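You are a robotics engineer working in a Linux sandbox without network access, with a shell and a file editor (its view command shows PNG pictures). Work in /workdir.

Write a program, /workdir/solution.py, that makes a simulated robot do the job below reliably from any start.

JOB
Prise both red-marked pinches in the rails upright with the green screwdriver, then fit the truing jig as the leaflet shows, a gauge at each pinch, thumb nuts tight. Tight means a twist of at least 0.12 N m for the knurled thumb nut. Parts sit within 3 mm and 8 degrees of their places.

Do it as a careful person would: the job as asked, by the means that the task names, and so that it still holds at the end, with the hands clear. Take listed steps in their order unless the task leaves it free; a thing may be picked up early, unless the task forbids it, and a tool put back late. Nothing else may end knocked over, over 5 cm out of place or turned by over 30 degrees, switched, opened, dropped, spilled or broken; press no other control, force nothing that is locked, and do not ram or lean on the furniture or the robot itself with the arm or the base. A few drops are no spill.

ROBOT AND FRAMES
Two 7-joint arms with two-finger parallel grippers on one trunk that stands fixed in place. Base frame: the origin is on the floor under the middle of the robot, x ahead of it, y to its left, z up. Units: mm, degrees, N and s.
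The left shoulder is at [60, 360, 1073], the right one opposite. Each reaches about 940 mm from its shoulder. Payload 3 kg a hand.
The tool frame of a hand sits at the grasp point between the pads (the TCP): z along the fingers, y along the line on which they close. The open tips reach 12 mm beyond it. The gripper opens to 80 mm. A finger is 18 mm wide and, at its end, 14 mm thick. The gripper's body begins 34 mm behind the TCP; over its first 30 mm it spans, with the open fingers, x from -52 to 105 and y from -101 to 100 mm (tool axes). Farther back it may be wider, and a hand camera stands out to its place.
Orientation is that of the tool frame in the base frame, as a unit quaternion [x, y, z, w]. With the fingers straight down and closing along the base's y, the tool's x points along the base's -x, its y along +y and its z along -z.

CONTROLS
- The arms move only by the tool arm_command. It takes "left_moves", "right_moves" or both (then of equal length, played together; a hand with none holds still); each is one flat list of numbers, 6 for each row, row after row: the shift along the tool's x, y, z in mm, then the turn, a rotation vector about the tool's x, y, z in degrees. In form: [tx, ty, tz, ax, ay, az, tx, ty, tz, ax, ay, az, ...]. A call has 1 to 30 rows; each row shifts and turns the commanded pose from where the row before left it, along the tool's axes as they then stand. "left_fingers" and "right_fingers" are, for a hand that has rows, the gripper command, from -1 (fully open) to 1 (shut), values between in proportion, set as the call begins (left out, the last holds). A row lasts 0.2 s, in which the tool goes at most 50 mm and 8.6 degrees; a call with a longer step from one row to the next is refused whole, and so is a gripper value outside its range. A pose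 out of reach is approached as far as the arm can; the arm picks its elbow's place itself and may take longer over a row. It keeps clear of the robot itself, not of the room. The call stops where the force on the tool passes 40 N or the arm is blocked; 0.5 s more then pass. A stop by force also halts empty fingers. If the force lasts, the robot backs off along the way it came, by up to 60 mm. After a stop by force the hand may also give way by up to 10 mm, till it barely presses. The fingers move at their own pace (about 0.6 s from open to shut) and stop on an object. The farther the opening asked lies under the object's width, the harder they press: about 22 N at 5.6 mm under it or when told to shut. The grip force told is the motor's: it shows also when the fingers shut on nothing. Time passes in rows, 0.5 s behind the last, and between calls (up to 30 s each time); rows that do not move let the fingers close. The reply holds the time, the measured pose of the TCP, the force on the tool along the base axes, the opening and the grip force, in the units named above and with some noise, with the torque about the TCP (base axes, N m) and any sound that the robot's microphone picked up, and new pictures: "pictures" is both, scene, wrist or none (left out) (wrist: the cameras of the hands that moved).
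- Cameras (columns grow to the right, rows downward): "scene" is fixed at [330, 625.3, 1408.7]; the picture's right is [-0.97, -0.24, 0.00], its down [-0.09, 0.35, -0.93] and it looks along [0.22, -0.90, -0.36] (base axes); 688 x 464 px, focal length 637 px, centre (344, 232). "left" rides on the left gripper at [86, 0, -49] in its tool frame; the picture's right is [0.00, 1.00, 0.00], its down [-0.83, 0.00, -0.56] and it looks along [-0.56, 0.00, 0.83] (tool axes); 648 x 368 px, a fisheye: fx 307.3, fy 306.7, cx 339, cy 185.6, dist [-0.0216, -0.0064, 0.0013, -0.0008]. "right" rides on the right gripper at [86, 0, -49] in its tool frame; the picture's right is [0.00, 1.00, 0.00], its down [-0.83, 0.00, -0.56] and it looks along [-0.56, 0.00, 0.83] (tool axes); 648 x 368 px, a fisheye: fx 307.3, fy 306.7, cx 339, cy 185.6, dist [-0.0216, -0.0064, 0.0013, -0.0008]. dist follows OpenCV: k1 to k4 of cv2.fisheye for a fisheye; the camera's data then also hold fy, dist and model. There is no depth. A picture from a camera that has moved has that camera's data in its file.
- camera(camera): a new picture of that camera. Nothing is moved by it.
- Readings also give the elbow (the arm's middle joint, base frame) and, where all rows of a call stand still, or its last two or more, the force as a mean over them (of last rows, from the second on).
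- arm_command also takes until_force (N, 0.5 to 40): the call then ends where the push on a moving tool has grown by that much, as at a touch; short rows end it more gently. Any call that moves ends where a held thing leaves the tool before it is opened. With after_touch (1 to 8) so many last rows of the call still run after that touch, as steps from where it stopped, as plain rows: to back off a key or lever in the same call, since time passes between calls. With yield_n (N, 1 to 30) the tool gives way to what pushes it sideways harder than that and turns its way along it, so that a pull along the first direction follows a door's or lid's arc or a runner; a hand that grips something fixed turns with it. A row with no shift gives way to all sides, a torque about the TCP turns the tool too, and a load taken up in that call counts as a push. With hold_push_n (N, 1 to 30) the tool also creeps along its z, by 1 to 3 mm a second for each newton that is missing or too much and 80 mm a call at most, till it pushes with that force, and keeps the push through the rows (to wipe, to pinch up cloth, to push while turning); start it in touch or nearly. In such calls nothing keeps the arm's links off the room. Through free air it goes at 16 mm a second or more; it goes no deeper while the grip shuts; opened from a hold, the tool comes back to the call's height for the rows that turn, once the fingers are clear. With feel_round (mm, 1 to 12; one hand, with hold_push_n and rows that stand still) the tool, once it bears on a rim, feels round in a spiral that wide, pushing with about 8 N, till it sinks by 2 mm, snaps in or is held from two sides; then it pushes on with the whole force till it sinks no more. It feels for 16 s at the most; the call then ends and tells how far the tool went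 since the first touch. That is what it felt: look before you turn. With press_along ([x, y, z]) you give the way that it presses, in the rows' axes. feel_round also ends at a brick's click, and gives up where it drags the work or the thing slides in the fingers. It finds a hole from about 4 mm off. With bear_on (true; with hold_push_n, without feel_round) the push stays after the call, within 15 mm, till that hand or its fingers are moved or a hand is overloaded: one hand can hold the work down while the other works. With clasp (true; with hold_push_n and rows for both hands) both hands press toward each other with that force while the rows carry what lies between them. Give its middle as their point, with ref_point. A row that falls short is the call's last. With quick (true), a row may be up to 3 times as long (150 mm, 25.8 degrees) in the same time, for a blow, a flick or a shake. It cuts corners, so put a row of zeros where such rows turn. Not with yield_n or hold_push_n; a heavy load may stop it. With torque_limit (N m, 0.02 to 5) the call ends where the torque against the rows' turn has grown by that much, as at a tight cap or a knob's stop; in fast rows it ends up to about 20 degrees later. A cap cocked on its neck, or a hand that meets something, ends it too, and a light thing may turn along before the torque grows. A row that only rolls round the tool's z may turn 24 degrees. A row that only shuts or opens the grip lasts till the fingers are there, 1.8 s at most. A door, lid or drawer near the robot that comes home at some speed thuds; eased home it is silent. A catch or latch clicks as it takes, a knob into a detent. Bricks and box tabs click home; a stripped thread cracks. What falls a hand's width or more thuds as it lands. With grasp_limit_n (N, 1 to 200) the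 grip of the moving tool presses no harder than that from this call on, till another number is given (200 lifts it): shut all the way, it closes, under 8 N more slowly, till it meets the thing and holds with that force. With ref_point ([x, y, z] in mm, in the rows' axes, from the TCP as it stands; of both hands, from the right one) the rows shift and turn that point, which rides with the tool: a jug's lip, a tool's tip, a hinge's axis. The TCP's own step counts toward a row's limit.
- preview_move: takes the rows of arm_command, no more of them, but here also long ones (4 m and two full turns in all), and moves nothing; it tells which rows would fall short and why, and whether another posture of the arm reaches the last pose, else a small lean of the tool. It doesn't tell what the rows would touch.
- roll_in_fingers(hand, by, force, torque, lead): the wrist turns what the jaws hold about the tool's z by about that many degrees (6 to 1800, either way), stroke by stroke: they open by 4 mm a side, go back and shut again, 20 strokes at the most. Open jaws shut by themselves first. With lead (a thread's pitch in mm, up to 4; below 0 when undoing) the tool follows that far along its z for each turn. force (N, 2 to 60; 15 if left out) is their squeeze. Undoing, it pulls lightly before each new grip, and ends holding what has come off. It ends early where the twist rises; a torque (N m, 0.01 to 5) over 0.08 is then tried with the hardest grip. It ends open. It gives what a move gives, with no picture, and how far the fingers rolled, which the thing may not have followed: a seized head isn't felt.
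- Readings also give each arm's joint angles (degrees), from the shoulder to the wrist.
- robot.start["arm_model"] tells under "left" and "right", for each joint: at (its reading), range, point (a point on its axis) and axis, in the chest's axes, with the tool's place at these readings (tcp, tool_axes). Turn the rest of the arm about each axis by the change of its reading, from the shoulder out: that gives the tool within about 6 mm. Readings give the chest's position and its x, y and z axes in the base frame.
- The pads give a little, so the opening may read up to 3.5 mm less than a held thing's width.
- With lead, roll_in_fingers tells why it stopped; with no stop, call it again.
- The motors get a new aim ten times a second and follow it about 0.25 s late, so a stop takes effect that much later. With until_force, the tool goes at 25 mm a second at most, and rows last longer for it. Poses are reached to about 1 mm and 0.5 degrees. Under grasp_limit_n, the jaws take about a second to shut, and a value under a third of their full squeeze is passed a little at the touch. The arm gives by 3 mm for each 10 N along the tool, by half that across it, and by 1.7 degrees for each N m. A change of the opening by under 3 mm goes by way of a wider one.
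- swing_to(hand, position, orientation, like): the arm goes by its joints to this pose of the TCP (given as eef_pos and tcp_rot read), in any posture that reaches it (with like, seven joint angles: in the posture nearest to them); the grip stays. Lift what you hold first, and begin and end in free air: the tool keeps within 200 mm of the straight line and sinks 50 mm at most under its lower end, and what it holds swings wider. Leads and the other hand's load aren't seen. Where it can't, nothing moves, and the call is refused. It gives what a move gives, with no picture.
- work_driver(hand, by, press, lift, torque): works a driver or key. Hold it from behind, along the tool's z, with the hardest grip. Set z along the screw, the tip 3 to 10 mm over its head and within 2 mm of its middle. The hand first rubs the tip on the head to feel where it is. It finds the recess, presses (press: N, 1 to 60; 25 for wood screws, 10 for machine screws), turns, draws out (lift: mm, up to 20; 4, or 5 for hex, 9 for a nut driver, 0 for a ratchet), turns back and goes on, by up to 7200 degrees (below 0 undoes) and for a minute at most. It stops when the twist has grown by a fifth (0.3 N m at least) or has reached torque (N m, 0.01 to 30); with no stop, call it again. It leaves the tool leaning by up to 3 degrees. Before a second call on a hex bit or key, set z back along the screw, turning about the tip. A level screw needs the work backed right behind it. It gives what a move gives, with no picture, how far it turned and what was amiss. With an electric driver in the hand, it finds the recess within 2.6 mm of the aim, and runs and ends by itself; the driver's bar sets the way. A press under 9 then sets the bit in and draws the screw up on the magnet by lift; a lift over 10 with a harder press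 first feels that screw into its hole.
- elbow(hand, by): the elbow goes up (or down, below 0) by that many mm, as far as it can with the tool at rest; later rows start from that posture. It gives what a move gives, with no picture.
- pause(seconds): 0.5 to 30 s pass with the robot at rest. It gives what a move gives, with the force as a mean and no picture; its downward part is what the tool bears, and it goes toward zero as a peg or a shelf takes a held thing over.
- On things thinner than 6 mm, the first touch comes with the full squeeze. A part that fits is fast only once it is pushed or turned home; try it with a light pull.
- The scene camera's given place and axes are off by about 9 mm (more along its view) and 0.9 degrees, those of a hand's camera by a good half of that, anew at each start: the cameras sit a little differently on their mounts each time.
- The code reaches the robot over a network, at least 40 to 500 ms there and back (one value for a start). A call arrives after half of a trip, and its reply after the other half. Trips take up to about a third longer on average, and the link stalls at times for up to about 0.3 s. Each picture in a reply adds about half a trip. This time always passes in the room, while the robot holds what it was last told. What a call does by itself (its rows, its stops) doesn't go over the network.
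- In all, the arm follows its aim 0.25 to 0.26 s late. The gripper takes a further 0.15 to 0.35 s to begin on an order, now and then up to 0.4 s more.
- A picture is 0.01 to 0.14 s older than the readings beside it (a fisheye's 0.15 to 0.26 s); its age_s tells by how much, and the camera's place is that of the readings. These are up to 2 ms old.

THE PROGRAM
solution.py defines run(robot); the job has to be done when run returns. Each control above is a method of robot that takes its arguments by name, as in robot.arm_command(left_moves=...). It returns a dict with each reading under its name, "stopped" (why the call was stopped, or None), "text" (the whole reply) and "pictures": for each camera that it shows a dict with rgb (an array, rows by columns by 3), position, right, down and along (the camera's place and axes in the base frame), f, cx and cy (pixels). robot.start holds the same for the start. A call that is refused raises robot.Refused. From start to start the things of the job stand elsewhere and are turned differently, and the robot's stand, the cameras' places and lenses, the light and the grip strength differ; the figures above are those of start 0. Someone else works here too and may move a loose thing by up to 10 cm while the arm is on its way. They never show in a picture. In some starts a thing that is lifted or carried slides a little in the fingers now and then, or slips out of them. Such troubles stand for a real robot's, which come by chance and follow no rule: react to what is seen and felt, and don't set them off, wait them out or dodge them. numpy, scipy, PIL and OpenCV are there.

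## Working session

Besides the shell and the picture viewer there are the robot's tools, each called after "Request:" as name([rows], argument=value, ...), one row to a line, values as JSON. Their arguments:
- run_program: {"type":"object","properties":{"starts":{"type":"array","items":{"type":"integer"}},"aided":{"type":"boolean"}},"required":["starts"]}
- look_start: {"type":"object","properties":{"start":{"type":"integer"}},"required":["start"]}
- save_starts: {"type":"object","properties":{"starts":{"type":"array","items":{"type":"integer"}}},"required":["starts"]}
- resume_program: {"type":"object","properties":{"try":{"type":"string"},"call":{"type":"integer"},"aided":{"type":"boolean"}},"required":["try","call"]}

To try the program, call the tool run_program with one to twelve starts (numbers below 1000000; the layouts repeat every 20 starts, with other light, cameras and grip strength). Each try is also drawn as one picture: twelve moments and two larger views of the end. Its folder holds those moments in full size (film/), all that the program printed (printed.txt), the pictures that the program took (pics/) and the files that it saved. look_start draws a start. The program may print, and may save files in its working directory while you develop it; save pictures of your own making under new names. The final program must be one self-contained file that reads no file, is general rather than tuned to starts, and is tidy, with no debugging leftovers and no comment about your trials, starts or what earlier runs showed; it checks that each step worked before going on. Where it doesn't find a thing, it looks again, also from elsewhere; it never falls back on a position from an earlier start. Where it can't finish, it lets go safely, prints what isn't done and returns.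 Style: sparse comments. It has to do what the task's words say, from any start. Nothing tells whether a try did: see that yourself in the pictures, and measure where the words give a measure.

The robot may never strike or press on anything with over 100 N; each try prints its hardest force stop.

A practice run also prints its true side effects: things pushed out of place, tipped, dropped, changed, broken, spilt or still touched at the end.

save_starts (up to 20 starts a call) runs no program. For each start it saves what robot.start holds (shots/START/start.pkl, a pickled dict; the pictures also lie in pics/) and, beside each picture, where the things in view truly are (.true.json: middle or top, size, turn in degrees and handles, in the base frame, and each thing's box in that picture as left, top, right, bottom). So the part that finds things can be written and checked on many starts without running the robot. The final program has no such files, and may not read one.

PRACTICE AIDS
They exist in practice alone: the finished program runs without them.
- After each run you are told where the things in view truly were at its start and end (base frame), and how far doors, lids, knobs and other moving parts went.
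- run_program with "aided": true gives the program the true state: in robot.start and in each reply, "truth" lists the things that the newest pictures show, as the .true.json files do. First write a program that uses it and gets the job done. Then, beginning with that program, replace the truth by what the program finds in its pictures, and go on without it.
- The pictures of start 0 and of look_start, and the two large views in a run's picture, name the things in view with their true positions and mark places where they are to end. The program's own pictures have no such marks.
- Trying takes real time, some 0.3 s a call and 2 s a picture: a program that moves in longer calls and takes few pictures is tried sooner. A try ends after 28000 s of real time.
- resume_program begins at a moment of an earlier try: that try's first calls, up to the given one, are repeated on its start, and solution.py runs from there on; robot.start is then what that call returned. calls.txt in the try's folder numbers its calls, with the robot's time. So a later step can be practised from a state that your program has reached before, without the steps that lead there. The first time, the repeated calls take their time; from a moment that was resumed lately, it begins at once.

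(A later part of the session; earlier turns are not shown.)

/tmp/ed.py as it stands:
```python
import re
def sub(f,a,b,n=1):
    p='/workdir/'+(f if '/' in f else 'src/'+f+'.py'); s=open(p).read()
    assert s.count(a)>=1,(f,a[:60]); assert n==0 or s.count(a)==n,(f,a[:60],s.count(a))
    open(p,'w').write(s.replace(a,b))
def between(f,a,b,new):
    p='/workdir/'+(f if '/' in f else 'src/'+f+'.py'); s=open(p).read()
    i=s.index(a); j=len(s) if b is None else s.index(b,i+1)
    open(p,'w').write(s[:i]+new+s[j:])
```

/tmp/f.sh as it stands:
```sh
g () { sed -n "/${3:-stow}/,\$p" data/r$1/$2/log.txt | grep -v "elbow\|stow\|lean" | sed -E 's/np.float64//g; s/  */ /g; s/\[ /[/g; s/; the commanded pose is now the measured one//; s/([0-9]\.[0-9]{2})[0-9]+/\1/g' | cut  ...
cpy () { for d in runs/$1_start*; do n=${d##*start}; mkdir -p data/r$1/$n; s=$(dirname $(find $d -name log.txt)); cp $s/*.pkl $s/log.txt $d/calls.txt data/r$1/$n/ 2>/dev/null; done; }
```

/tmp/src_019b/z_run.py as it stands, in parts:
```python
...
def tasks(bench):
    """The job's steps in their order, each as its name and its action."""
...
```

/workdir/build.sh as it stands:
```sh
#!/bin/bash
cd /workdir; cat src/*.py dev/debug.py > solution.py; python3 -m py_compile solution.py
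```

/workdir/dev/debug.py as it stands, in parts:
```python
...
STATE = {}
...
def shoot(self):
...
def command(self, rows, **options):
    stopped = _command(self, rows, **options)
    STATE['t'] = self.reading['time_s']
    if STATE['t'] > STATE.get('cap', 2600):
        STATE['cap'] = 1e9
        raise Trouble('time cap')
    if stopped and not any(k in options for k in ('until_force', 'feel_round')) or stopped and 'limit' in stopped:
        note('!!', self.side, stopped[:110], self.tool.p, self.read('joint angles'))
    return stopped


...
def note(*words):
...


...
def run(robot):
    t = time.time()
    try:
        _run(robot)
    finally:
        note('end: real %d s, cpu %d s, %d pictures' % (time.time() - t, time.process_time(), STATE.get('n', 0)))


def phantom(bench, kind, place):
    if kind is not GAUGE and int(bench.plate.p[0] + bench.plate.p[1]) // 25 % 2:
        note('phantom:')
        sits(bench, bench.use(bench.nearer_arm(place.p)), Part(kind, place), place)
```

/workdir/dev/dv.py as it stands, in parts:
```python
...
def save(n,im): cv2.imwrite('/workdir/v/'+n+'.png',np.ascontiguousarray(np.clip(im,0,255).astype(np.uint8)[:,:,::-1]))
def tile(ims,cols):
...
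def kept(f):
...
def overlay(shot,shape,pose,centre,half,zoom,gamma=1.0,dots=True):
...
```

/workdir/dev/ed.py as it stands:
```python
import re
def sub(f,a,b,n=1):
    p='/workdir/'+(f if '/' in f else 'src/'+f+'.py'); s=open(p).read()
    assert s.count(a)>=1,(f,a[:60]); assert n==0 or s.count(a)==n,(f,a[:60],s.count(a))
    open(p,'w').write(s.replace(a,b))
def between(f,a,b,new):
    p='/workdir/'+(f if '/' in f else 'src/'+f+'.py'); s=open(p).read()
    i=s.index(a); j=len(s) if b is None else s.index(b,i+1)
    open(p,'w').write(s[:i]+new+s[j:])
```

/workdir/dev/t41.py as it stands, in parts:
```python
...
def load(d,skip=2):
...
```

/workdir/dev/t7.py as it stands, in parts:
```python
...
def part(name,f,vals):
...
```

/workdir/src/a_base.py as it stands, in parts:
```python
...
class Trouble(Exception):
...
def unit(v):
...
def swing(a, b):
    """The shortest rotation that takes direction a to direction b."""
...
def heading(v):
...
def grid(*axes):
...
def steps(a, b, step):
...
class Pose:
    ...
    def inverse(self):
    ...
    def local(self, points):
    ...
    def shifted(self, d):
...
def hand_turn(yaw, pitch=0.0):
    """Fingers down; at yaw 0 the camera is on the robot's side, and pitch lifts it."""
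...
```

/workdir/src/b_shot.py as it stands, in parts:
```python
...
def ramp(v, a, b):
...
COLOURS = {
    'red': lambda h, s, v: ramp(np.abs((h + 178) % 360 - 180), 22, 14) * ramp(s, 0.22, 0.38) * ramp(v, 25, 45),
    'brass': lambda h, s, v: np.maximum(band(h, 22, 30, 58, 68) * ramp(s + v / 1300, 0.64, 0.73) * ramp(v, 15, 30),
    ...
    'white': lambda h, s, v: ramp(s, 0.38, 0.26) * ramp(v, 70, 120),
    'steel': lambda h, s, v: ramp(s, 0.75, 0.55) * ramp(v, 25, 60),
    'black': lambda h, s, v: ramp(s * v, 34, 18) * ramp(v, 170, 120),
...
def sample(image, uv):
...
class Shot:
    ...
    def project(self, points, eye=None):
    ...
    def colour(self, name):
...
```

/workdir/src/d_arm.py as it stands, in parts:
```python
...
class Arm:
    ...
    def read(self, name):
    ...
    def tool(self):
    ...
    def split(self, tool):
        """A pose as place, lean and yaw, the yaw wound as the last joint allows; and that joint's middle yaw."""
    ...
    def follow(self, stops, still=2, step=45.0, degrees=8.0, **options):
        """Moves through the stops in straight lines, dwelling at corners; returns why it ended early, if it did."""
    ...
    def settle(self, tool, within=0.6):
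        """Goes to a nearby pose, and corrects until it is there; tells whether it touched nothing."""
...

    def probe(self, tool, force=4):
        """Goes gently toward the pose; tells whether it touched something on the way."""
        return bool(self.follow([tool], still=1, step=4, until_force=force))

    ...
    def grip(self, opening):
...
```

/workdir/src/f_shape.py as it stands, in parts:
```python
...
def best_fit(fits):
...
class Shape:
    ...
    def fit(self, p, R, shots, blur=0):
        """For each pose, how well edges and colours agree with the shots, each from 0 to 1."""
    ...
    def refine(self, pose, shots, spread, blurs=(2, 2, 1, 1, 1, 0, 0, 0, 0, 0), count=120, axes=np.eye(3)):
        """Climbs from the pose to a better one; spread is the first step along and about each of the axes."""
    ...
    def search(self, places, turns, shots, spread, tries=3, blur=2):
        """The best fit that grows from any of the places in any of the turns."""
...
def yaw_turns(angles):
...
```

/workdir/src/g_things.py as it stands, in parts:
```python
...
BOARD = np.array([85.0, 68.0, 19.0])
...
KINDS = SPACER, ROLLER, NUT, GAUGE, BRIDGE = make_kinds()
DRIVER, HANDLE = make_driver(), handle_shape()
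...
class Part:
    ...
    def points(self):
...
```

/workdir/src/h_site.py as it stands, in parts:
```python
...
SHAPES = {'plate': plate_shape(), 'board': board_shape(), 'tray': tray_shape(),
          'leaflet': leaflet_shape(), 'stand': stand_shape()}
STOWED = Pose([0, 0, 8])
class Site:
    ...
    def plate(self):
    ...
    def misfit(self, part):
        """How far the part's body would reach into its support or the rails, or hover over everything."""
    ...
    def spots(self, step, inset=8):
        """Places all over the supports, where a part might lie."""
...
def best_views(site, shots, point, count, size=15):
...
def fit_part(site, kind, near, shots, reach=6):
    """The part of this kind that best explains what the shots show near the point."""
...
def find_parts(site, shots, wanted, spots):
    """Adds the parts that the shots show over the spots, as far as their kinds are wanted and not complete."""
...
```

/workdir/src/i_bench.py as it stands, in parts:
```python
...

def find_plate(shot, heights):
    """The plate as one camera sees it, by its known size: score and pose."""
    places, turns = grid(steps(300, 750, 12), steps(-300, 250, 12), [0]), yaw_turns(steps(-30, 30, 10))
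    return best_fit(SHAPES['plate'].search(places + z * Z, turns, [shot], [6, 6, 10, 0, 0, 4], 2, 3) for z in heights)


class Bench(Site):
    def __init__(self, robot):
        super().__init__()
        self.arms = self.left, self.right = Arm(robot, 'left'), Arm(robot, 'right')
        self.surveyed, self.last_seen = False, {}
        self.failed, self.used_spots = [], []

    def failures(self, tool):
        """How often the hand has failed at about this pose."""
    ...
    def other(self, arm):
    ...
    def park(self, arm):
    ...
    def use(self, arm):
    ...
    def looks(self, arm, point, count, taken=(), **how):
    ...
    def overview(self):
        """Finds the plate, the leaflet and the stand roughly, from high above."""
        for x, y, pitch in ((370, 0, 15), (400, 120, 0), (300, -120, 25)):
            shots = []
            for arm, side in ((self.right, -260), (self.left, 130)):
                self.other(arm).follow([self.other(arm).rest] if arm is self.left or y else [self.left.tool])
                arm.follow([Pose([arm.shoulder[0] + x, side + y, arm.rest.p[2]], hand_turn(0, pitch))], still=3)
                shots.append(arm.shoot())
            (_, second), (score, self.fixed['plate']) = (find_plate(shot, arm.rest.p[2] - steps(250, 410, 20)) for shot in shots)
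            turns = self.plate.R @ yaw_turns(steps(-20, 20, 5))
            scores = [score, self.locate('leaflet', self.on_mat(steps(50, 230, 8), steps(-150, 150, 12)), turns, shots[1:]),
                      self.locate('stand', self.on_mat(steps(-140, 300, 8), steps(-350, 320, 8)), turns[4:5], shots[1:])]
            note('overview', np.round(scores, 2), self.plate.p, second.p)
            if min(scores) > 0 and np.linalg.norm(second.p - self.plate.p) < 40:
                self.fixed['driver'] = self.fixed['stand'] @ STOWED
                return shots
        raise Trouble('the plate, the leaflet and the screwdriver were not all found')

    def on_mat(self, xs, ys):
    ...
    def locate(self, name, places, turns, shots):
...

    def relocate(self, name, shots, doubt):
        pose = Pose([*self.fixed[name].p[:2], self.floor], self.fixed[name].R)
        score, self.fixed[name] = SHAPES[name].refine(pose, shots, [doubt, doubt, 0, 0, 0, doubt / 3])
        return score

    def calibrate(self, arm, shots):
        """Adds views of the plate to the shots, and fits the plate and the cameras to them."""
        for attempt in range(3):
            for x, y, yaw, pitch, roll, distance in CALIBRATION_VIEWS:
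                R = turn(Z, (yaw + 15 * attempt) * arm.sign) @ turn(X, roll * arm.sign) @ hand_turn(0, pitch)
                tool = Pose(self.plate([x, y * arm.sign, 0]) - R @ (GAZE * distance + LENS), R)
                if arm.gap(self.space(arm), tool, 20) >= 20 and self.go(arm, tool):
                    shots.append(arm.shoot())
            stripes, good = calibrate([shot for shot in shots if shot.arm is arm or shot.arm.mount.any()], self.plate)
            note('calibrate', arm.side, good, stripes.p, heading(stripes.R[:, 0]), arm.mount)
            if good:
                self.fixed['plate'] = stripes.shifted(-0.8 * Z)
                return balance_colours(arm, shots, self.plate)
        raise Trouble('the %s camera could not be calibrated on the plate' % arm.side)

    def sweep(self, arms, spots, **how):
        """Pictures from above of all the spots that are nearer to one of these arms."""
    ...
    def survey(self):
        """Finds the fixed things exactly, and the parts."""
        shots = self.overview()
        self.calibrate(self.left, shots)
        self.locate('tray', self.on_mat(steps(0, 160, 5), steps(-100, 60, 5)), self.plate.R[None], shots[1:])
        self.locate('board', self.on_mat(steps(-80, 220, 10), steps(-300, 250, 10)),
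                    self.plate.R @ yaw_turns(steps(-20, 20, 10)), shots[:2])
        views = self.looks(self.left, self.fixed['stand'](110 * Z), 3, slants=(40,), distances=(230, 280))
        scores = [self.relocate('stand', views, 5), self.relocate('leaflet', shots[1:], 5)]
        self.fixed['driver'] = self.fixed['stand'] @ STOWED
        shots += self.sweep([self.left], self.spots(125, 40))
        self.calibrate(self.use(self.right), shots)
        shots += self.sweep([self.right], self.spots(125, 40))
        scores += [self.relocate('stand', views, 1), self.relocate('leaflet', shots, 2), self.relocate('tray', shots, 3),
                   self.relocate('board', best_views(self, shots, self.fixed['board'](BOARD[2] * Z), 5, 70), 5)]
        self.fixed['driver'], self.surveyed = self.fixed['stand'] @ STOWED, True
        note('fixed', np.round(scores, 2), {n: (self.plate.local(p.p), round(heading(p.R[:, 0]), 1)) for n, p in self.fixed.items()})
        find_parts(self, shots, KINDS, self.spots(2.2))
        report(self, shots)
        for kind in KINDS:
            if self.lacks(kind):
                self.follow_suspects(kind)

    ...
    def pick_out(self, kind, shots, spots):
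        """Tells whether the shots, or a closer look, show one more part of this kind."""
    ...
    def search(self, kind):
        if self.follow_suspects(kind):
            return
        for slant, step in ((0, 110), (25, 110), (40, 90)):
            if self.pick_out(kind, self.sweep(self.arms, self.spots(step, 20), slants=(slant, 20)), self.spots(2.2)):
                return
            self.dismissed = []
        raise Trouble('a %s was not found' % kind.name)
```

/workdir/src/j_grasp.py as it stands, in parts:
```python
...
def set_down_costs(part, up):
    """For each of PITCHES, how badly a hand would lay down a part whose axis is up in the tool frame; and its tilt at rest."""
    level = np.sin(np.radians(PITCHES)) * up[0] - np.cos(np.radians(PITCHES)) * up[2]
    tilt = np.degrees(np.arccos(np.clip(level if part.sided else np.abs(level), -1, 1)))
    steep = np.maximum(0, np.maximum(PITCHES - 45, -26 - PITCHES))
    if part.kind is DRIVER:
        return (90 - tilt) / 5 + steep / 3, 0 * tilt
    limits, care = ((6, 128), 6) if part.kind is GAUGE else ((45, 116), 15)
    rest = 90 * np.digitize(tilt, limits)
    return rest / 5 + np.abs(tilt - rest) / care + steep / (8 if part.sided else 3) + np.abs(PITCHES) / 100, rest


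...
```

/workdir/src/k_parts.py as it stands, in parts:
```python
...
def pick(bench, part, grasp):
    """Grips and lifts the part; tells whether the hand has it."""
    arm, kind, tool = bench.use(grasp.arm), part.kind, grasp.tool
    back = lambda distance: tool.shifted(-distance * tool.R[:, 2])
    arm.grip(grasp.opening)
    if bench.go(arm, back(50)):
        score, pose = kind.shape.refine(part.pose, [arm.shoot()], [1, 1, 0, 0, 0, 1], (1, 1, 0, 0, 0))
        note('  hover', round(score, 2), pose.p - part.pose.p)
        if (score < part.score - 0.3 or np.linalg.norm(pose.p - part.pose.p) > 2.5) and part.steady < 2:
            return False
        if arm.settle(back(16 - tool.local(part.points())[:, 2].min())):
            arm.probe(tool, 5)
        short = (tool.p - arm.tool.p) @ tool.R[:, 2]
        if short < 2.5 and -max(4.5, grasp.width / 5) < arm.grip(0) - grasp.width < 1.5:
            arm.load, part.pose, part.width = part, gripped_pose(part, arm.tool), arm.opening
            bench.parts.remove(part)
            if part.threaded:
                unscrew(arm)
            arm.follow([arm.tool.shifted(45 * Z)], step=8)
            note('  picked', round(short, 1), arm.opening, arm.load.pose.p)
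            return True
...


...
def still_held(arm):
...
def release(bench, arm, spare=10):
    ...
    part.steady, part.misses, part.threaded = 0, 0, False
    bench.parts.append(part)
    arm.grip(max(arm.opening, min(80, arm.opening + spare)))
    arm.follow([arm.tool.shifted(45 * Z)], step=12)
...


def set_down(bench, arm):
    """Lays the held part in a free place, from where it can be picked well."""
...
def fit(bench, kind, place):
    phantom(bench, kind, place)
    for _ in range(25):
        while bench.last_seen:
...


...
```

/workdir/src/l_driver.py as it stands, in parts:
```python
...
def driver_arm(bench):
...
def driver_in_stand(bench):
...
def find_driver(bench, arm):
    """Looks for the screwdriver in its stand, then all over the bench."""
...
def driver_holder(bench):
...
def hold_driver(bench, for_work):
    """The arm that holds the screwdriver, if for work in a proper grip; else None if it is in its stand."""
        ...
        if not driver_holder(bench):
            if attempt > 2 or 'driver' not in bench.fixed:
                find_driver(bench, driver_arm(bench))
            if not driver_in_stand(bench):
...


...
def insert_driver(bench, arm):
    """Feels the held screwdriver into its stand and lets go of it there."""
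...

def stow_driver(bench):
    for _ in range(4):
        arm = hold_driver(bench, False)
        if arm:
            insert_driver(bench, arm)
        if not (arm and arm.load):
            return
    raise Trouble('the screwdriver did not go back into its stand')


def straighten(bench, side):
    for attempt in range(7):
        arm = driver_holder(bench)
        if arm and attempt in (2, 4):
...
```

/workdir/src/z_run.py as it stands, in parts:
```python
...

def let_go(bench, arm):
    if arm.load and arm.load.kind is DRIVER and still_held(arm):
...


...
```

```bash
cd /workdir; python3 - <<'E'
exec(open('/workdir/dev/ed.py').read())
sub('d_arm','''    def probe(self, tool, force=4):
        """Goes gently toward the pose; tells whether it touched something on the way."""
        return bool(self.follow([tool], still=1, step=4, until_force=force))''','''    def probe(self, tool, force=4, step=4.0):
        """Goes gently toward the pose; tells whether it touched something on the way."""
        return bool(self.follow([tool], still=1, step=step, until_force=force))''')
sub('k_parts','''        if arm.settle(back(16 - tool.local(part.points())[:, 2].min())):
            arm.probe(tool, 5)
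''','''        if arm.settle(back(16 - tool.local(part.points())[:, 2].min())) and not arm.probe(back(4), 5):
            arm.probe(tool, 5, 1.2)
''')
sub('k_parts',"    phantom(bench, kind, place)\n","")
E
python3 - <<'E'
import glob,re,collections
R=collections.defaultdict(list)
for f in glob.glob('/workdir/data/r023/*/log.txt'):
    ph=False
    for l in open(f):
        if 'phantom' in l: ph=True
        m=re.search(r'sits (.*?) (-?\d\.\d+) \[(.*?)\] (\S+)',l)
        if m:
            if not ph: R[m[1]].append((float(m[2]),round(sum(float(v)**2 for v in m[3].split())**.5,1),float(m[4])))
            ph=False
for k,v in R.items(): print(k,len(v),'score',sorted(x[0] for x in v)[:5],'dist',sorted(x[1] for x in v)[-4:],'tilt',sorted(x[2] for x in v)[-4:])
E
. /tmp/f.sh; for n in 92 93; do echo "== $n"; g 023 $n stow 110 | grep -v "hover\|phantom\|twist\|load \|roll \|sits\|picked\|no route" | head -75; done
```

```text
gauge 21 score [0.25, 0.35, 0.41, 0.43, 0.46] dist [1.4, 1.6, 1.8, 4.4] tilt [2.7, 2.9, 2.9, 3.0]
spacer 20 score [0.27, 0.27, 0.29, 0.3, 0.3] dist [0.8, 0.9, 0.9, 1.1] tilt [2.3, 3.2, 3.6, 4.5]
roller 10 score [0.36, 0.37, 0.38, 0.38, 0.39] dist [0.6, 0.8, 0.9, 0.9] tilt [1.2, 1.3, 1.5, 2.3]
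bridge 5 score [0.31, 0.36, 0.39, 0.42, 0.43] dist [1.1, 1.3, 1.3, 1.8] tilt [1.1, 1.2, 1.4, 3.0]
thumb nut 10 score [0.18, 0.24, 0.3, 0.32, 0.32] dist [0.8, 0.9, 0.9, 1.2] tilt [3.1, 3.2, 3.3, 3.5]
== 92
 433 inspect gauge right [30.4 -194.6 14. ] 0 0.56 TRUE[-0.1 -0. -0.6] t0
 433 grasp right 1.5 [0. 0. 0. 89.4] [0. 0. 7.2] 28.00 True
 453 inspect gauge right [30. -194.5 14. ] 0 0.26 TRUE[0.3 -0.1 -0.6] t0
 453 grasp right 0.7 [0. 0. 0. 89.3] [0. 0. 7.2] 28.0 True
 487 down -0.5 of 13.0 [0.6 0.6]
 510 inspect gauge right [114.4 -269.5 8. ] 0 0.61 TRUE[-0.1 -0.1 -0.6] t0
 510 grasp right 6.4 [19.4 5. 0. 104.4] [0. -0. 5.] 28.00 False
 547 set down [-97.4 -20.3 8.1] 20 0 [0.1 -0.5 0.1]
 560 inspect gauge right [-97.4 -19.9 8. ] 0 0.37 TRUE[0.6 -0.7 -0.6] t0
 560 grasp right 3.0 [0. 0. 0. 90.1] [0. 0. 8.3] 28.00 True
 595 down -0.5 of 13.0 [-0. -0.7]
 624 inspect spacer right [-127.1 -119.8 -8. ] 0 0.54 TRUE[0.3 0.1 -0.1] t0
 624 grasp right 0.8 [0. 0. 0. 180.] [0. -0. 9.5] 31.96 True
 668 down -0.2 of 47.0 [0.5 0.5]
 701 inspect spacer right [-67. -280.3 11. ] 0 0.63 TRUE[0.3 0.6 -0.1] t0
 701 grasp right 0.9 [0. 0. 0. 45.] [0. -0. 9.5] 31.96 True
 738 down 16.0 of 47.0 [-0.1 -0.1]
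 746 feel 0.9 [0.3 0.4]
 777 inspect roller right [-62.3 -74.2 -6.5] 0 0.67 TRUE[0.4 -0.5 -0.6] t0
 777 grasp right 2.8 [0. 0. 0. 15.] [-5. -0. 8.7] 46.97 True
 810 down 18.6 of 39.0 [0.2 0.7]
 820 feel 0.0 [0.4 0.6]
 981 search roller 25 [(array([-128.8, -224.8, 5.5]), 0.32)] 
1009 inspect roller right [-129.2 -224.6 5.5] 90 0.16 TRUE[0.4 -0.1 -0.6] t90
1009 forget 
1024 search roller 3 [(array([-129.3, -224.6, 5. ]), 0.57), (array([-59.1, -265.7, 24.5]), 0.06), (array([-89.
1044 inspect roller right [-128.9 -224.4 5.5] 90 0.21 TRUE[0.2 -0.3 -0.6] t90
1044 grasp right 9.9 [-0.4 10. 0. 182.2] [5. 0. 5.] 46.96 False
1080 set down [-99. -42.2 3.8] 37 43 [-1.4 1.6 -0.1]
1099 inspect roller right [-101.2 -42.7 -6.5] 0 0.7 TRUE[0.3 -0. -0.6] t180
1099 grasp right 0.6 [0. 0. 0. 165.] [-0. -0. 8.7] 46.98 True
1129 down 18.1 of 39.0 [-0.2 0.1]
1136 feel 0.1 [0.6 0.2]
1168 inspect spacer right [44.4 -332. -8. ] 0 0.57 TRUE[-0.1 0.4 -0.1] t180
1168 grasp right 5.9 [0. 0. 0. 60.] [5. -0. 9.5] 25.94 True
1206 down -0.1 of 28.0 [0.7 0.1]
1242 inspect spacer right [117.9 -328.7 -8. ] 0 0.65 TRUE[0.4 0.1 -0.1] t0
1242 grasp right 0.6 [0. 0. 0. 105.] [-0. -0. 9.5] 31.95 True
1262 inspect spacer right [117.4 -323.7 -2. ] 90 0.07 TRUE[51.9 28.1 -6.1] t0
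1262 forget 
1275 search spacer 3 [(array([169. , -295.5, -8. ]), 0.62), (array([-59.1, -265.7, 24.5]), 0.06), (array([-89.
1287 inspect spacer right [168.9 -295.4 -8. ] 0 0.66 TRUE[0.4 -0.2 -0.1] t0
1287 grasp right 1.1 [0. 0. 0. 90.] [0. 0. 9.5] 31.97 True
1327 down 8.7 of 28.0 [-0.3 -1.7]
1330 feel 0.0 [-0. -0.2]
1369 inspect bridge left [-105.7 64.7 -7.5] 0 0.72 TRUE[-0.2 -0.4 -0.6] t0
1369 grasp left 2.6 [0. 0. 0. -103.1] [-9. -0. 9.5] 35.99 True
1404 down 0.8 of 20.0 [0.4 -0.1]
1456 inspect thumb nut right [-17.1 -148.6 4.3] 25 0.38 TRUE[0.3 1. -0.4] t24
1456 grasp right 7.7 [10. 0.2 0. 90.9] [2.5 -0. 7.3] 33.96 False
1497 set down [-96.4 5. -3.1] 7 8 [1.1 0.8 -0.1]
1513 inspect thumb nut right [-96.5 5.2 -4.5] 0 0.49 TRUE[-0.3 0.1 -0.6] t0
1513 grasp right 1.5 [0. 0. 0. 0.] [0. -0. 6.7] 33.96 True
1551 down 8.2 of 11.0 [-0.2 0.3]
1775 inspect thumb nut right [9.9 -341.6 0. ] 36 0.49 TRUE[0.4 -0. -0.1] t34
1775 grasp right 6.6 [-10. -0.2 0. 91.4] [5. 0. 5.] 33.94 False
1815 set down [-96.2 -66.7 -3.8] 18 8 [1.4 1. -0.7]
1838 inspect thumb nut right [-96.1 -66.1 -4.5] 0 0.54 TRUE[0.3 -0.6 -0.6] t0
1838 grasp right 1.2 [0. 0. 0. 30.] [0. -0. 6.7] 33.95 True
1877 down 8.3 of 11.0 [0.1 0.1]
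2067 unwind right True [-4.1 -47.4 -0.1 125.6 -0.2 101.7 -4.1] None
2119 end: real 2610 s, cpu 232 s, 189 pictures
== 93
 419 inspect gauge right [66.5 -126.6 8. ] 0 0.66 TRUE[-0.6 -0.2 -0.6] t0
 419 grasp right 6.2 [0. 0. 0. 9.5] [2. 0. 7.2] 52.00 False
 454 set down [-98.8 -44.6 7.9] 0 0 [-1. -0.9 -0.1]
 466 inspect gauge right [-98.8 -44.7 8. ] 0 0.63 TRUE[-0.4 -0.2 -0.6] t0
 466 grasp right 2.2 [0. 0. 0. 90.1] [0. 0. 7.2] 28.0 True
 507 down 10.4 of 13.0 [0.2 -0.7]
 514 feel -0.8 [-0.5 -4.1]
 538 inspect gauge right [-0.5 80.8 24.1] 1 0.46 TRUE[0.2 0.5 0.3] t0
 538 grasp right 1.1 [0. 0. 0. 89.6] [-0. -0. 6.7] 28.00 True
 575 down 6.0 of 13.0 [0. -0.3]
 593 feel 0.0 [-0.5 0.8]
 616 inspect gauge right [39.9 -272.8 14. ] 0 0.47 TRUE[0. -0. -0.6] t0
 616 grasp right 0.5 [0. 0. 0. 90.2] [0. 0. 7.2] 28.0 True
 632 inspect gauge right [40.2 -272.7 14. ] 0 0.34 TRUE[-0.2 -0.1 -0.6] t0
 632 grasp right 0.7 [0. 0. 0. 89.3] [0. 0. 7.2] 28.00 True
 671 down -0.5 of 13.0 [0.1 0.4]
 702 inspect spacer right [-90. 18.2 -8. ] 0 0.55 TRUE[-0.3 -0.1 -0.1] t0
 702 grasp right 1.3 [0. 0. 0. -15.] [-0. -0. 9.5] 31.94 True
 746 down 15.5 of 47.0 [-0. 0.7]
 759 feel 0.3 [-0.1 0.5]
 791 inspect roller right [39.1 20.4 5.5] 0 0.74 TRUE[0.6 -0.2 -0.6] t0
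 791 grasp right 7.9 [0. 0. 0. 30.] [-0. 0. 11.1] 46.98 False
 831 inspect roller right [39.3 20.4 5.5] 0 0.72 TRUE[0.4 -0.2 -0.6] t0
 831 grasp right 7.9 [0. 0. 0. 30.] [-0. 0. 11.1] 46.97 False
 881 set down [-96.7 -21.5 -6.5] 0 0 [1. -1.7 -0. ]
 899 inspect spacer right [-19.9 -102.7 5.6] 9 0.55 TRUE[-0.3 -0.2 0.3] t9
 899 grasp right 12.7 [-1.1 -28.1 0. 2.7] [0. -0. 12.1] 31.94 False
 944 set down [-100.1 75.4 -7.8] 19 1 [-2.3 -0.9 0.2]
 958 inspect spacer right [-100. 75.6 -8. ] 0 0.63 TRUE[-0.3 -0.5 -0.1] t0
 958 grasp right 0.9 [0. 0. 0. 15.] [0. 0. 9.5] 31.95 True
1001 down 8.3 of 47.0 [0.1 0.6]
1006 feel 0.3 [-0.3 -0.1]
1036 inspect roller right [-96.7 -21.1 -6.5] 0 0.73 TRUE[0.4 0.2 -0.6] t0
1036 grasp right 0.6 [0. 0. 0. 0.] [0. -0. 8.7] 46.98 True
1078 down 18.7 of 39.0 [-0.7 1. ]
1084 feel 0.1 [-0.5 -0.2]
1119 inspect roller right [83.9 -269.6 -6.5] 0 0.68 TRUE[0. -0.2 -0.6] t0
1119 grasp right 2.0 [0. 0. 0. 180.] [0. -0. 8.7] 46.97 True
1157 down 19.4 of 39.0 [1.7 -0.5]
1161 feel -0.1 [0.1 -0.1]
1192 inspect spacer right [-131.1 32. -8. ] 0 0.62 TRUE[-0.1 0.1 -0.1] t0
1192 grasp right 1.9 [0. 0. 0. 180.] [-2.5 0. 9.5] 31.96 True
1233 down -0.2 of 28.0 [-0.3 -0.3]
1266 inspect spacer right [-75.1 -324. -8. ] 0 0.71 TRUE[0.1 0.1 -0.1] t0
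1266 grasp right 0.5 [0. 0. 0. 90.] [0. 0. 9.5] 31.96 True
1283 inspect spacer right [-75.1 -331.6 -2. ] 90 0.04 TRUE[-35.9 1.7 -6.1] t0
1283 forget 
1297 search spacer 3 [(array([-111. , -329.6, -8. ]), 0.63)] 
1307 inspect spacer right [-111. -329.8 -8. ] 0 0.62 TRUE[-0. -0.2 -0.1] t0
1307 grasp right 3.1 [0. 0. 0. 90.] [-0. -0. 9.5] 25.97 True
1327 inspect spacer right [-111. -329.8 -8. ] 0 0.53 TRUE[-0. -0.1 -0.1] t0
1327 grasp right 3.6 [0. 0. 0. 90.] [0. 0. 9.5] 25.97 True
1367 down 0.2 of 28.0 [0.3 -0. ]
1412 inspect bridge left [-53.4 197. -7.5] 0 0.71 TRUE[0. 0.1 -0.6] t0
1412 grasp left 9.3 [0. 0. 0. -3.7] [0. 0. 9.5] 80 False
1454 set down [-96.2 4.1 -7. ] 0 0 [1.6 -0.2 0.5]
1474 inspect bridge right [-96.6 4. -7.5] 0 0.86 TRUE[0.4 0.1 -0.6] t0
1474 grasp right 7.6 [0. 0. 0. -0.3] [0. 0. 9.5] 80 False
1506 set down [-98.5 26.9 -7.5] 0 0 [-0.7 -1.4 -0. ]
1519 inspect bridge right [-98.5 26.7 -7.5] 0 0.84 TRUE[0.3 0.4 -0.6] t0
1519 grasp right 8.1 [0. 0. 0. 0.2] [0. 0. 9.5] 80 False
1551 set down [-98. -19. -7.3] 0 0 [-0.2 0.7 0.2]
1566 inspect bridge right [-98.1 -18.8 -7.5] 0 0.81 TRUE[-0.1 -0.1 -0.6] t0
1566 grasp right 8.3 [0. 0. 0. -0.3] [0. 0. 9.5] 80 False
1598 set down [-96.2 -45.2 -7.6] 0 0 [1.6 -1.5 -0.1]
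1613 inspect bridge right [-96.4 -45.2 -7.5] 0 0.81 TRUE[0.2 0.3 -0.6] t0
1613 grasp right 1.9 [0. 0. 0. 90.3] [0. 0. 9.5] 36.00 True
1651 down 19.6 of 20.0 [-0. 0.6]
1658 feel 0.4 [-1.1 0. ]
1688 inspect thumb nut right [-24.2 -154.7 -4.5] 0 0.53 TRUE[0.1 -0.1 -0.6] t0
1688 grasp right 0.7 [0. 0. 0. 90.] [0. 0. 6.7] 33.95 True
1720 down 8.3 of 11.0 [-0.4 0.3]
1920 inspect thumb nut right [-62.2 -271.6 14.5] 0 0.42 TRUE[0.2 -0.2 -0.6] t0
1920 grasp right 1.1 [0. 0. 0. 0.] [0. 0. 6.7] 33.95 True
1960 down 8.3 of 11.0 [-0.3 0.1]
```

```bash
cd /workdir; python3 - <<'E'
exec(open('/workdir/dev/ed.py').read())
between('j_grasp',"    if not tilt:\n        return 0","    rested.pose = Pose([*pose.p[:2]",'''    kind, rested = part.kind, copy.copy(part)
    rested.pose = pose
    R = swing(rested.up, {0: Z, 90: unit(rested.up * [1, 1, 0]), 180: -Z}[tilt]) @ pose.R
''')
E
ls data/r023/92/*.pkl; cat > dev/t43.py <<'E'
exec(open('/workdir/dev/dv.py').read())
S,pose,site=kept(sys.argv[1]); kind=globals()[sys.argv[2]]
p=fit_part(site,kind,pose.p,S,9); print(p.score,site.misfit(p),site.plate.local(p.pose.p),p.pose.R[:,2],[np.round(kind.shape.fit(p.pose.p[None],p.pose.R[None],[s]),2).ravel() for s in S])
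save('a',tile([overlay(s,kind.shape,p.pose,p.pose.p,45,3.5,0.7,d) for d in (0,1) for s in S[:3]],3))
E
python3 dev/t43.py data/r023/92/forget00[45].pkl ROLLER 2>&1 | tail -3
```

```text
data/r023/92/driver002.pkl
data/r023/92/driver003.pkl
data/r023/92/forget005.pkl
data/r023/92/forget007.pkl
data/r023/92/search004.pkl
data/r023/92/search006.pkl
data/r023/92/search008.pkl
data/r023/92/survey001.pkl
0.16298856035896797 0 [-129.19 -224.58    5.5 ] [1.   0.03 0.  ] [array([0.46, 0.52]), array([0.36, 0.53]), array([0.39, 0.69])]
```

View /workdir/v/a.png

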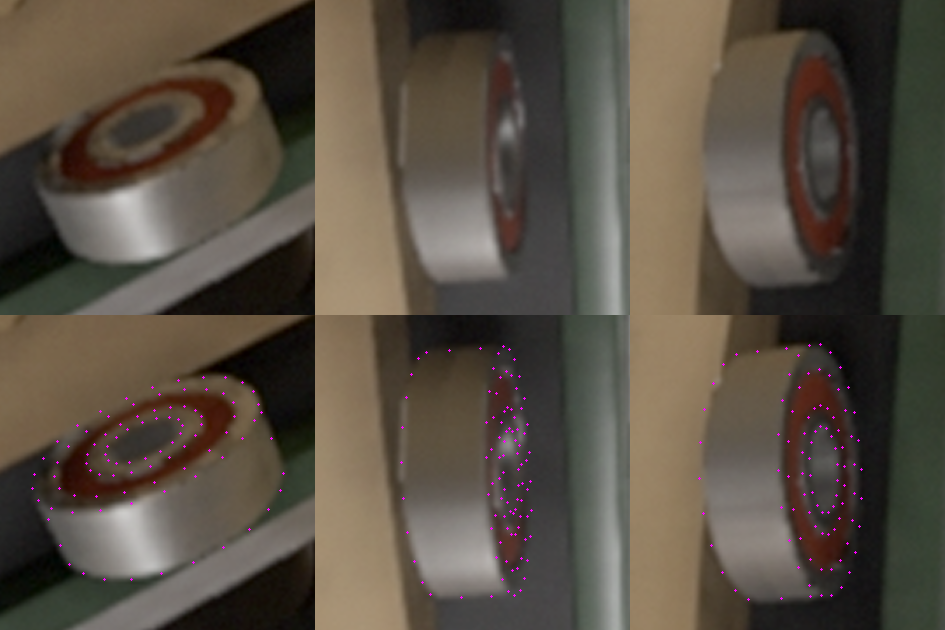

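```bash
cd /workdir; cat >> dev/t43.py <<'E'
for s in S:
    hsv=cv2.cvtColor(cv2.GaussianBlur(s.rgb * s.arm.balance, (0, 0), 0.6), cv2.COLOR_RGB2HSV)
    for c,rows in kind.shape.faces.items():
        e=p.pose.local(s.eye.p); vis=((e-rows[:,:3])*rows[:,3:6]).sum(1)>0; uv=s.project(p.pose(rows[vis,:3]))
        v=sample(hsv,uv); print(c,(sample(s.colour(c),uv)/25.5).round().astype(int)[:12],'h',v[:12,0].round().astype(int),'s',(v[:12,1]*10).round().astype(int),'v',v[:12,2].round().astype(int))
print(s.arm.balance)
E
python3 dev/t43.py data/r023/92/forget005.pkl ROLLER 2>&1 | sed -E 's/  +/ /g'
```

```text
0.16298856035896797 0 [-129.19 -224.58 5.5 ] [1. 0.03 0. ] [array([0.46, 0.52]), array([0.36, 0.53]), array([0.39, 0.69])]
steel [ 4 10 10 10 9 3] h [ 44 45 165 36 39 43] s [0 1 0 2 4 4] v [ 38 78 146 62 58 35]
red [0 4 5 6 8 7 6 7 6 2 2 0] h [ 8 9 15 15 13 11 16 17 19 22 18 11] s [9 9 8 9 9 9 9 8 8 7 7 9] v [22 32 35 36 42 38 38 42 45 44 30 17]
steel [10 10 9 7 1] h [33 40 38 37 34] s [1 0 3 5 5] v [105 105 58 50 30]
red [ 7 10 10 0 0 4 7 4 0 0 0 0] h [ 10 9 12 12 17 15 9 9 356 11 131 10] s [4 5 6 1 2 4 7 4 1 0 1 2] v [39 49 52 59 53 33 38 33 39 60 30 28]
steel [ 6 10 10 10 10 7] h [26 29 30 39 35 36] s [1 1 1 3 4 5] v [45 81 89 62 67 49]
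red [ 8 10 10 10 10 10 6 3 2 2 1 2] h [11 11 11 12 12 11 11 10 12 12 13 9] s [8 8 6 7 8 8 7 6 4 4 7 8] v [40 49 47 46 52 49 37 31 28 31 28 30]
[0.97 1.01 1.02]
```

```bash
cd /workdir; python3 - <<'E'
exec(open('/workdir/dev/ed.py').read())
sub('b_shot',"ramp(np.abs((h + 178) % 360 - 180), 22, 14) * ramp(s, 0.22, 0.38) * ramp(v, 25, 45)","ramp(np.abs((h + 178) % 360 - 180), 23, 15) * ramp(s, 0.22, 0.38) * ramp(s * v, 9, 17)")
sub('b_shot',"ramp(s, 0.75, 0.55) * ramp(v, 25, 60)","ramp(s, 0.75, 0.55) * ramp(v, 18, 45)")
E
python3 dev/t43.py data/r023/92/forget005.pkl ROLLER 2>&1 | head -1; ls data/r0*/*/survey*.pkl | xargs -P2 -n 4 env OMP_NUM_THREADS=1 python3 dev/t26.py
```

```text
0.3076178643105745 0 [-129.2 -224.6    5.5] [1.   0.04 0.  ] [array([0.46, 0.89]), array([0.37, 0.62]), array([0.39, 0.88])]
/42/survey001.pkl 10 34s b0.70/0(1) r0.74/0(1) r0.73/0(1) g0.55/0(1) t0.52/0(1) t0.47/0(1) g0.22/0(1) s0.68/0(0) s0.53/0(0) s0.67/0(0) | ? s0.24/0(0) s0.24/0(0)
/43/survey001.pkl 10 36s b0.72/0(0) r0.70/5(1) r0.62/0(1) g0.43/0(1) g0.41/0(1) t0.55/0(1) t0.40/0(1) s0.64/0(0) s0.63/0(1) s0.63/0(0) | ? s0.18/0(0) s0.20/0(0) s0.25/0(0)
/44/survey001.pkl 11 28s b0.83/0(1) r0.65/0(1) r0.67/0(1) g0.44/0(1) t0.44/0(1) t0.48/0(1) g0.37/0(1) s0.53/0(0) s0.68/0(0) s0.57/0(0) s0.40/0(0) | ?
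/47/survey001.pkl 11 25s b0.82/0(1) r0.70/0(1) r0.65/0(1) t0.47/0(1) g0.49/0(1) g0.55/0(1) t0.51/82(1) s0.55/0(1) s0.65/0(0) s0.34/0(1) s0.43/0(1) | ?
/72/survey001.pkl 10 29s b0.80/0(1) r0.68/0(1) g0.32/0(1) t0.34/23(0) g0.58/0(1) t0.59/34(1) s0.56/0(0) s0.54/0(1) s0.61/0(0) s0.64/0(0) | ?
/78/survey001.pkl 10 33s b0.71/0(0) r0.58/0(0) r0.57/0(1) g0.57/0(1) g0.55/0(1) t0.44/0(1) t0.43/0(1) s0.56/0(0) s0.53/0(0) s0.55/0(0) | ? s0.32/89(1) s0.12/89(12)
/79/survey001.pkl 11 34s b0.82/0(1) r0.67/0(1) g0.53/0(1) t0.47/0(1) t0.36/0(1) g0.36/0(1) s0.65/0(1) s0.64/0(0) s0.54/0(0) s0.45/0(0) r0.32/67(1) | ?
/92/survey001.pkl 10 31s b0.79/0(1) r0.66/0(1) g0.35/0(1) t0.29/23(0) g0.59/0(1) t0.39/34(1) s0.60/0(0) s0.55/0(1) s0.63/0(0) s0.62/0(0) | ?
```

```bash
cd /workdir; grep -h " fixed " data/r01[89]/*/log.txt data/r02*/*/log.txt | python3 -c "
import sys,re,numpy as np
S=[];T=[]
for l in sys.stdin:
    S.append([float(v) for v in re.search(r'fixed \[(.*?)\]',l)[1].split()])
    T.append([float(v) for n in ('tray','stand','leaflet') for v in re.search(n+r'.: \(array\(\[(.*?)\]',l)[1].split(',')[:2]]+[float(re.search(r'tray.*?\]\), (.*?)\)',l)[1])])
S=np.array(S);T=np.array(T);print(len(S),S.min(0),S.max(0));print(T.min(0),T.max(0)); print(np.sort(T[:,0])); print(np.sort(T[:,1]))"; awk 'length>125 && !/note\(/ {print FILENAME": "length}' src/*.py | sort | uniq | wc -l;  awk 'length>120 && !/note\(/ {print FILENAME":"FNR": "length}' src/*.py | tr '\n' ' '
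```

```text
39 [ 0.1 -0.2  0.2 -0.2 -0.4  0.5] [ 0.4  0.1  0.4 -0.1 -0.3  0.7]
[ 8.030e+01 -2.040e+01  2.950e+01  2.246e+02  9.680e+01 -3.490e+01
 -1.000e-01] [ 8.100e+01 -1.950e+01  3.050e+01  2.262e+02  1.021e+02 -2.500e+00
  1.000e-01]
[80.3 80.4 80.4 80.4 80.5 80.5 80.5 80.5 80.5 80.5 80.6 80.6 80.6 80.6
 80.7 80.7 80.7 80.7 80.7 80.7 80.7 80.7 80.7 80.8 80.8 80.8 80.8 80.8
 80.8 80.8 80.8 80.8 80.9 80.9 81.  81.  81.  81.  81. ]
[-20.4 -20.3 -20.2 -20.2 -20.1 -20.  -20.  -20.  -20.  -20.  -20.  -19.9
 -19.9 -19.9 -19.9 -19.9 -19.9 -19.9 -19.9 -19.8 -19.8 -19.8 -19.8 -19.8
 -19.8 -19.7 -19.7 -19.7 -19.7 -19.7 -19.7 -19.7 -19.6 -19.6 -19.6 -19.6
 -19.6 -19.5 -19.5]
9
src/c_space.py:51: 121 src/d_arm.py:71: 125 src/h_site.py:5: 126 src/h_site.py:16: 123 src/i_bench.py:130: 129 src/i_bench.py:132: 124 src/i_bench.py:133: 121 src/i_bench.py:190: 121 src/i_bench.py:244: 121 src/j_grasp.py:10: 127 src/j_grasp.py:87: 122 src/j_grasp.py:95: 123 src/j_grasp.py:116: 136 src/j_grasp.py:180: 129 src/j_grasp.py:193: 121 src/k_parts.py:54: 126 src/k_parts.py:192: 123 src/l_driver.py:40: 129 src/l_driver.py:49: 121 src/l_driver.py:53: 123 src/l_driver.py:177: 127 src/l_driver.py:179: 136 
```

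```bash
cd /workdir; python3 - <<'E'
exec(open('/workdir/dev/ed.py').read())
between('i_bench',"    def relocate(self, name","    def calibrate(self",'''    def relocate(self, name, shots, doubt):
        pose = Pose([*self.fixed[name].p[:2], self.floor], self.fixed[name].R)
        score, self.fixed[name] = SHAPES[name].refine(pose, shots, [doubt, doubt, 0, 0, 0, doubt / 3])
        note('relocate', name, round(score, 2), self.plate.local(self.fixed[name].p), round(heading(self.fixed[name].R[:, 0]), 1))
        return score

    def locate_board(self, shots):
        places = self.on_mat(steps(-80, 220, 10), steps(-300, 250, 10))
        self.locate('board', places, self.plate.R @ yaw_turns(steps(-20, 20, 10)), shots)

    def check_board(self, shots):
        for _ in range(2):
            if self.relocate('board', best_views(self, shots, self.fixed['board'](BOARD[2] * Z), 5, 70), 5) > 0.25:
                return
            self.locate_board(shots)
        raise Trouble('the parts board was not found')

''')
sub('i_bench','''                self.fixed['plate'] = stripes.shifted(-0.8 * Z)
''','''                correction = stripes.shifted(-0.8 * Z) @ self.plate.inverse()
                self.fixed = {name: correction @ pose for name, pose in self.fixed.items()}
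''')
between('i_bench',"        self.locate('board', self.on_mat(steps(-80, 220, 10), steps(-300, 250, 10)),\n","        find_parts(self, shots, KINDS",'''        self.locate_board(shots[:2])
        views = self.looks(self.left, self.fixed['stand'](110 * Z), 3, slants=(40,), distances=(230, 280))
        self.relocate('stand', views, 5)
        self.relocate('leaflet', shots[1:], 5)
        self.fixed['driver'] = self.fixed['stand'] @ STOWED
        shots += self.sweep([self.left], self.spots(125, 40))
        self.calibrate(self.use(self.right), shots)
        shots += self.sweep([self.right], self.spots(125, 40))
        self.relocate('stand', views, 1)
        self.relocate('leaflet', shots, 2)
        self.relocate('tray', shots, 3)
        self.check_board(shots)
        self.fixed['driver'], self.surveyed = self.fixed['stand'] @ STOWED, True
''')
sub('i_bench','''            if self.pick_out(kind, self.sweep(self.arms, self.spots(step, 20), slants=(slant, 20)), self.spots(2.2)):
''','''            shots = self.sweep(self.arms, self.spots(step, 20), slants=(slant, 20))
            self.check_board(shots)
            if self.pick_out(kind, shots, self.spots(2.2)):
''')
between('i_bench',"        for x, y, pitch in ((370, 0, 15)","            note('overview'",'''        for x, y, pitch in ((370, 0, 15), (400, 120, 0), (300, -120, 25)):
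            shots = []
            for arm, side in ((self.right, -260), (self.left, 130)):
                if arm is self.left or y:
                    self.other(arm).follow([self.other(arm).rest])
                arm.follow([Pose([arm.shoulder[0] + x, side + y, arm.rest.p[2]], hand_turn(0, pitch))], still=3)
                shots.append(arm.shoot())
            (_, second), (score, self.fixed['plate']) = (find_plate(shot) for shot in shots)
            turns = self.plate.R @ yaw_turns(steps(-20, 20, 5))
            behind = self.on_mat(steps(50, 230, 8), steps(-150, 150, 12))
            around = self.on_mat(steps(-140, 300, 8), steps(-350, 320, 8))
            scores = [score, self.locate('leaflet', behind, turns, shots[1:]),
                      self.locate('stand', around, self.plate.R[None], shots[1:])]
''')
between('i_bench',"def find_plate(shot, heights)","class Bench",'''def find_plate(shot):
    """The plate as one camera sees it, by its known size: score and pose."""
    places, turns = grid(steps(300, 750, 12), steps(-300, 250, 12), [0]), yaw_turns(steps(-30, 30, 10))
    return best_fit(SHAPES['plate'].search(places + z * Z, turns, [shot], [6, 6, 10, 0, 0, 4], 2, 3)
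                    for z in shot.tool.p[2] - steps(250, 410, 20))


''')
between('l_driver',"def stow_driver","def straighten",'''def stow_driver(bench):
    for _ in range(4):
        arm = hold_driver(bench, False)
        if arm:
            insert_driver(bench, arm)
        if not driver_holder(bench):
            find_driver(bench, bench.use(driver_arm(bench)))
            if driver_in_stand(bench):
                return
    raise Trouble('the screwdriver did not go back into its stand')


''')
sub('l_driver',"                find_driver(bench, driver_arm(bench))","                find_driver(bench, bench.use(driver_arm(bench)))")
between('z_run',"def let_go",None,'''def clear_hands(bench):
    for arm in sorted(bench.arms, key=lambda arm: not arm.load) if bench.fixed else ():
        try:
            if arm.load and arm.load.kind is DRIVER and still_held(arm):
                insert_driver(bench, arm)
            if arm.load:
                set_down(bench, arm)
            bench.park(arm)
        except Exception as trouble:
            print('The %s hand is not clear: %s.' % (arm.side, trouble))


def run(robot):
    bench = Bench(robot)
    to_do = list(tasks(bench))
    for _ in range(3):
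        try:
            while to_do:
                to_do[0][1]()
                to_do.pop(0)
        except Exception as trouble:
            print('Trouble with %s: %s.' % (to_do[0][0], trouble))
            note(__import__('traceback').format_exc())
        clear_hands(bench)
        if not to_do:
            print('Done: both pinches are upright and the jig is fitted.')
            return
    print('Not done: %s.' % ', '.join(name for name, _ in to_do))
''')
sub('dev/debug.py',"""        STATE['cap'] = 1e9
        raise Trouble('time cap')""","""        raise SystemExit('time cap')""")
sub('dev/debug.py',"STATE.get('cap', 2600)","3200")
sub('dev/debug.py',"""    finally:
""","""    except SystemExit:
        print('time cap')
    finally:
""")
between('dev/debug.py',"\n\ndef phantom",None,"")
E
grep -n "def set_down" -A18 src/k_parts.py | head -5; grep -n "'driver'" src/*.py | grep -v l_driver | cut -c1-140
```

```text
92:def set_down(bench, arm):
93-    """Lays the held part in a free place, from where it can be picked well."""
94-    if arm.opening < 3:
95-        bench.last_seen[arm.load.kind], arm.load = arm.held.p, None
96-        note('  lost it')
src/h_site.py:38:          'leaflet': leaflet_points(), 'stand': stand_points(), 'driver': DRIVER.cloud}
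src/i_bench.py:140:                self.fixed['driver'] = self.fixed['stand'] @ STOWED
src/i_bench.py:203:        self.fixed['driver'] = self.fixed['stand'] @ STOWED
src/i_bench.py:211:        self.fixed['driver'], self.surveyed = self.fixed['stand'] @ STOWED, True
```

```bash
cd /workdir; python3 - <<'E'
exec(open('/workdir/dev/ed.py').read())
sub('k_parts',"""    bench.parts.append(part)
    arm.grip(max(""","""    if part.kind is DRIVER:
        bench.fixed['driver'] = part.pose
    else:
        bench.parts.append(part)
    arm.grip(max(""")
sub('l_driver',"if attempt > 2 or 'driver' not in bench.fixed:","if attempt > 2 or 'driver' not in bench.fixed or not driver_in_stand(bench):")
E
awk 'length>120 && !/note\(/ {print FILENAME":"FNR": "$0}' src/*.py
```

```text
src/c_space.py:51:         return min(low[2] - self.floor, low[1] - self.wall, *[box_distance(P, *box).min(initial=limit) for box in boxes])
src/d_arm.py:71:         gap = min(space.gap(tool, boxes, limit), space.line_gap(wrist, middle, 60 + limit) - 60, wrist[1] - space.wall - 100)
src/h_site.py:5: PLATE_BOXES = np.array([([-45, -140, MAT], [45, 140, 0]), ([-10, -132, 0], [10, 132, 3]), ([-5, -132, 0], [5, 132, RAIL_TOP]),
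src/h_site.py:16:     pegs = [(5, -63, y) for y in (-49, -16.3, 16.3, 49)] + [(r, x, y) for r, x in ((5, -20.5), (3, 22)) for y in (-35, 35)]
src/i_bench.py:262:             self.pick_out(kind, shots + self.sweep(self.arms, near(self.spots(90, 20), 130)), near(self.spots(2.2), 220))
src/j_grasp.py:10:     """For each of PITCHES, how badly a hand would lay down a part whose axis is up in the tool frame; and its tilt at rest."""
src/j_grasp.py:87:                 options.append((cost + arm.effort(tool) + 4 * (direct and not reaches), arm, R, play, direct and reaches))
src/j_grasp.py:95:                 best = Grasp(total, arm, tool, width, opening, direct and not (centred and abs(tool.local(middle)[0]) > 1))
src/j_grasp.py:116:                 ends = np.sort(low.query(middle[:2] + shift[:2] + spokes(12)[:, :2] * (part.kind.half[0] + 10))[0].reshape(2, 6).min(0))
src/j_grasp.py:180:     choices = {k for apart, count in ((7, 8), (0, 6 * (part.kind is GAUGE))) for k, _ in peaks(scale, -costs, -99, apart, count)}
src/j_grasp.py:193:                     options.append((costs[k] + spot_cost + arm.effort(tool), tool, tilts_at_rest[k], near, (*spot, yaw)))
src/k_parts.py:54:                 arm.press(6, -Z, [STILL] * 3 + arm.rows(arm.between(arm.tool, arm.tool.shifted(shift), 3)[:24]) + [STILL] * 3)
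src/k_parts.py:195:     square = part.up[2] > math.cos(math.radians(7)) and (part.kind.round or abs(part.pose.R[:, 0] @ place.R[:, 0]) > 0.995)
src/l_driver.py:40:     work = [driver_at(bench, 0, y, z, -90 * arm.sign, lean) for y in (PINCH, -PINCH) for z, lean in ((70, 0), (0, 22), (0, -22))]
src/l_driver.py:49:     """A grip on the lying screwdriver, at a slant that lets the hand hold it upright: arm, pose and opening, or None."""
src/l_driver.py:53:     for along, pitch, back, opening in grid(range(146, 197, 10), [*range(30, 101, 10), -70, -80], [0, 3, 6, 10], [46, 37]):
src/l_driver.py:177:     for shot in bench.looks(bench.use(arm), bench.plate([0, side * PINCH, RAIL_TOP]), 1, slants=(0, 15), distances=(130, 170)):
src/l_driver.py:179:         red = shot.plan(shot.rgb @ np.float32([1, -0.5, -0.5]), bench.plate, -side * across, side * PINCH + steps(-11, 11, 1), RAIL_TOP)
```

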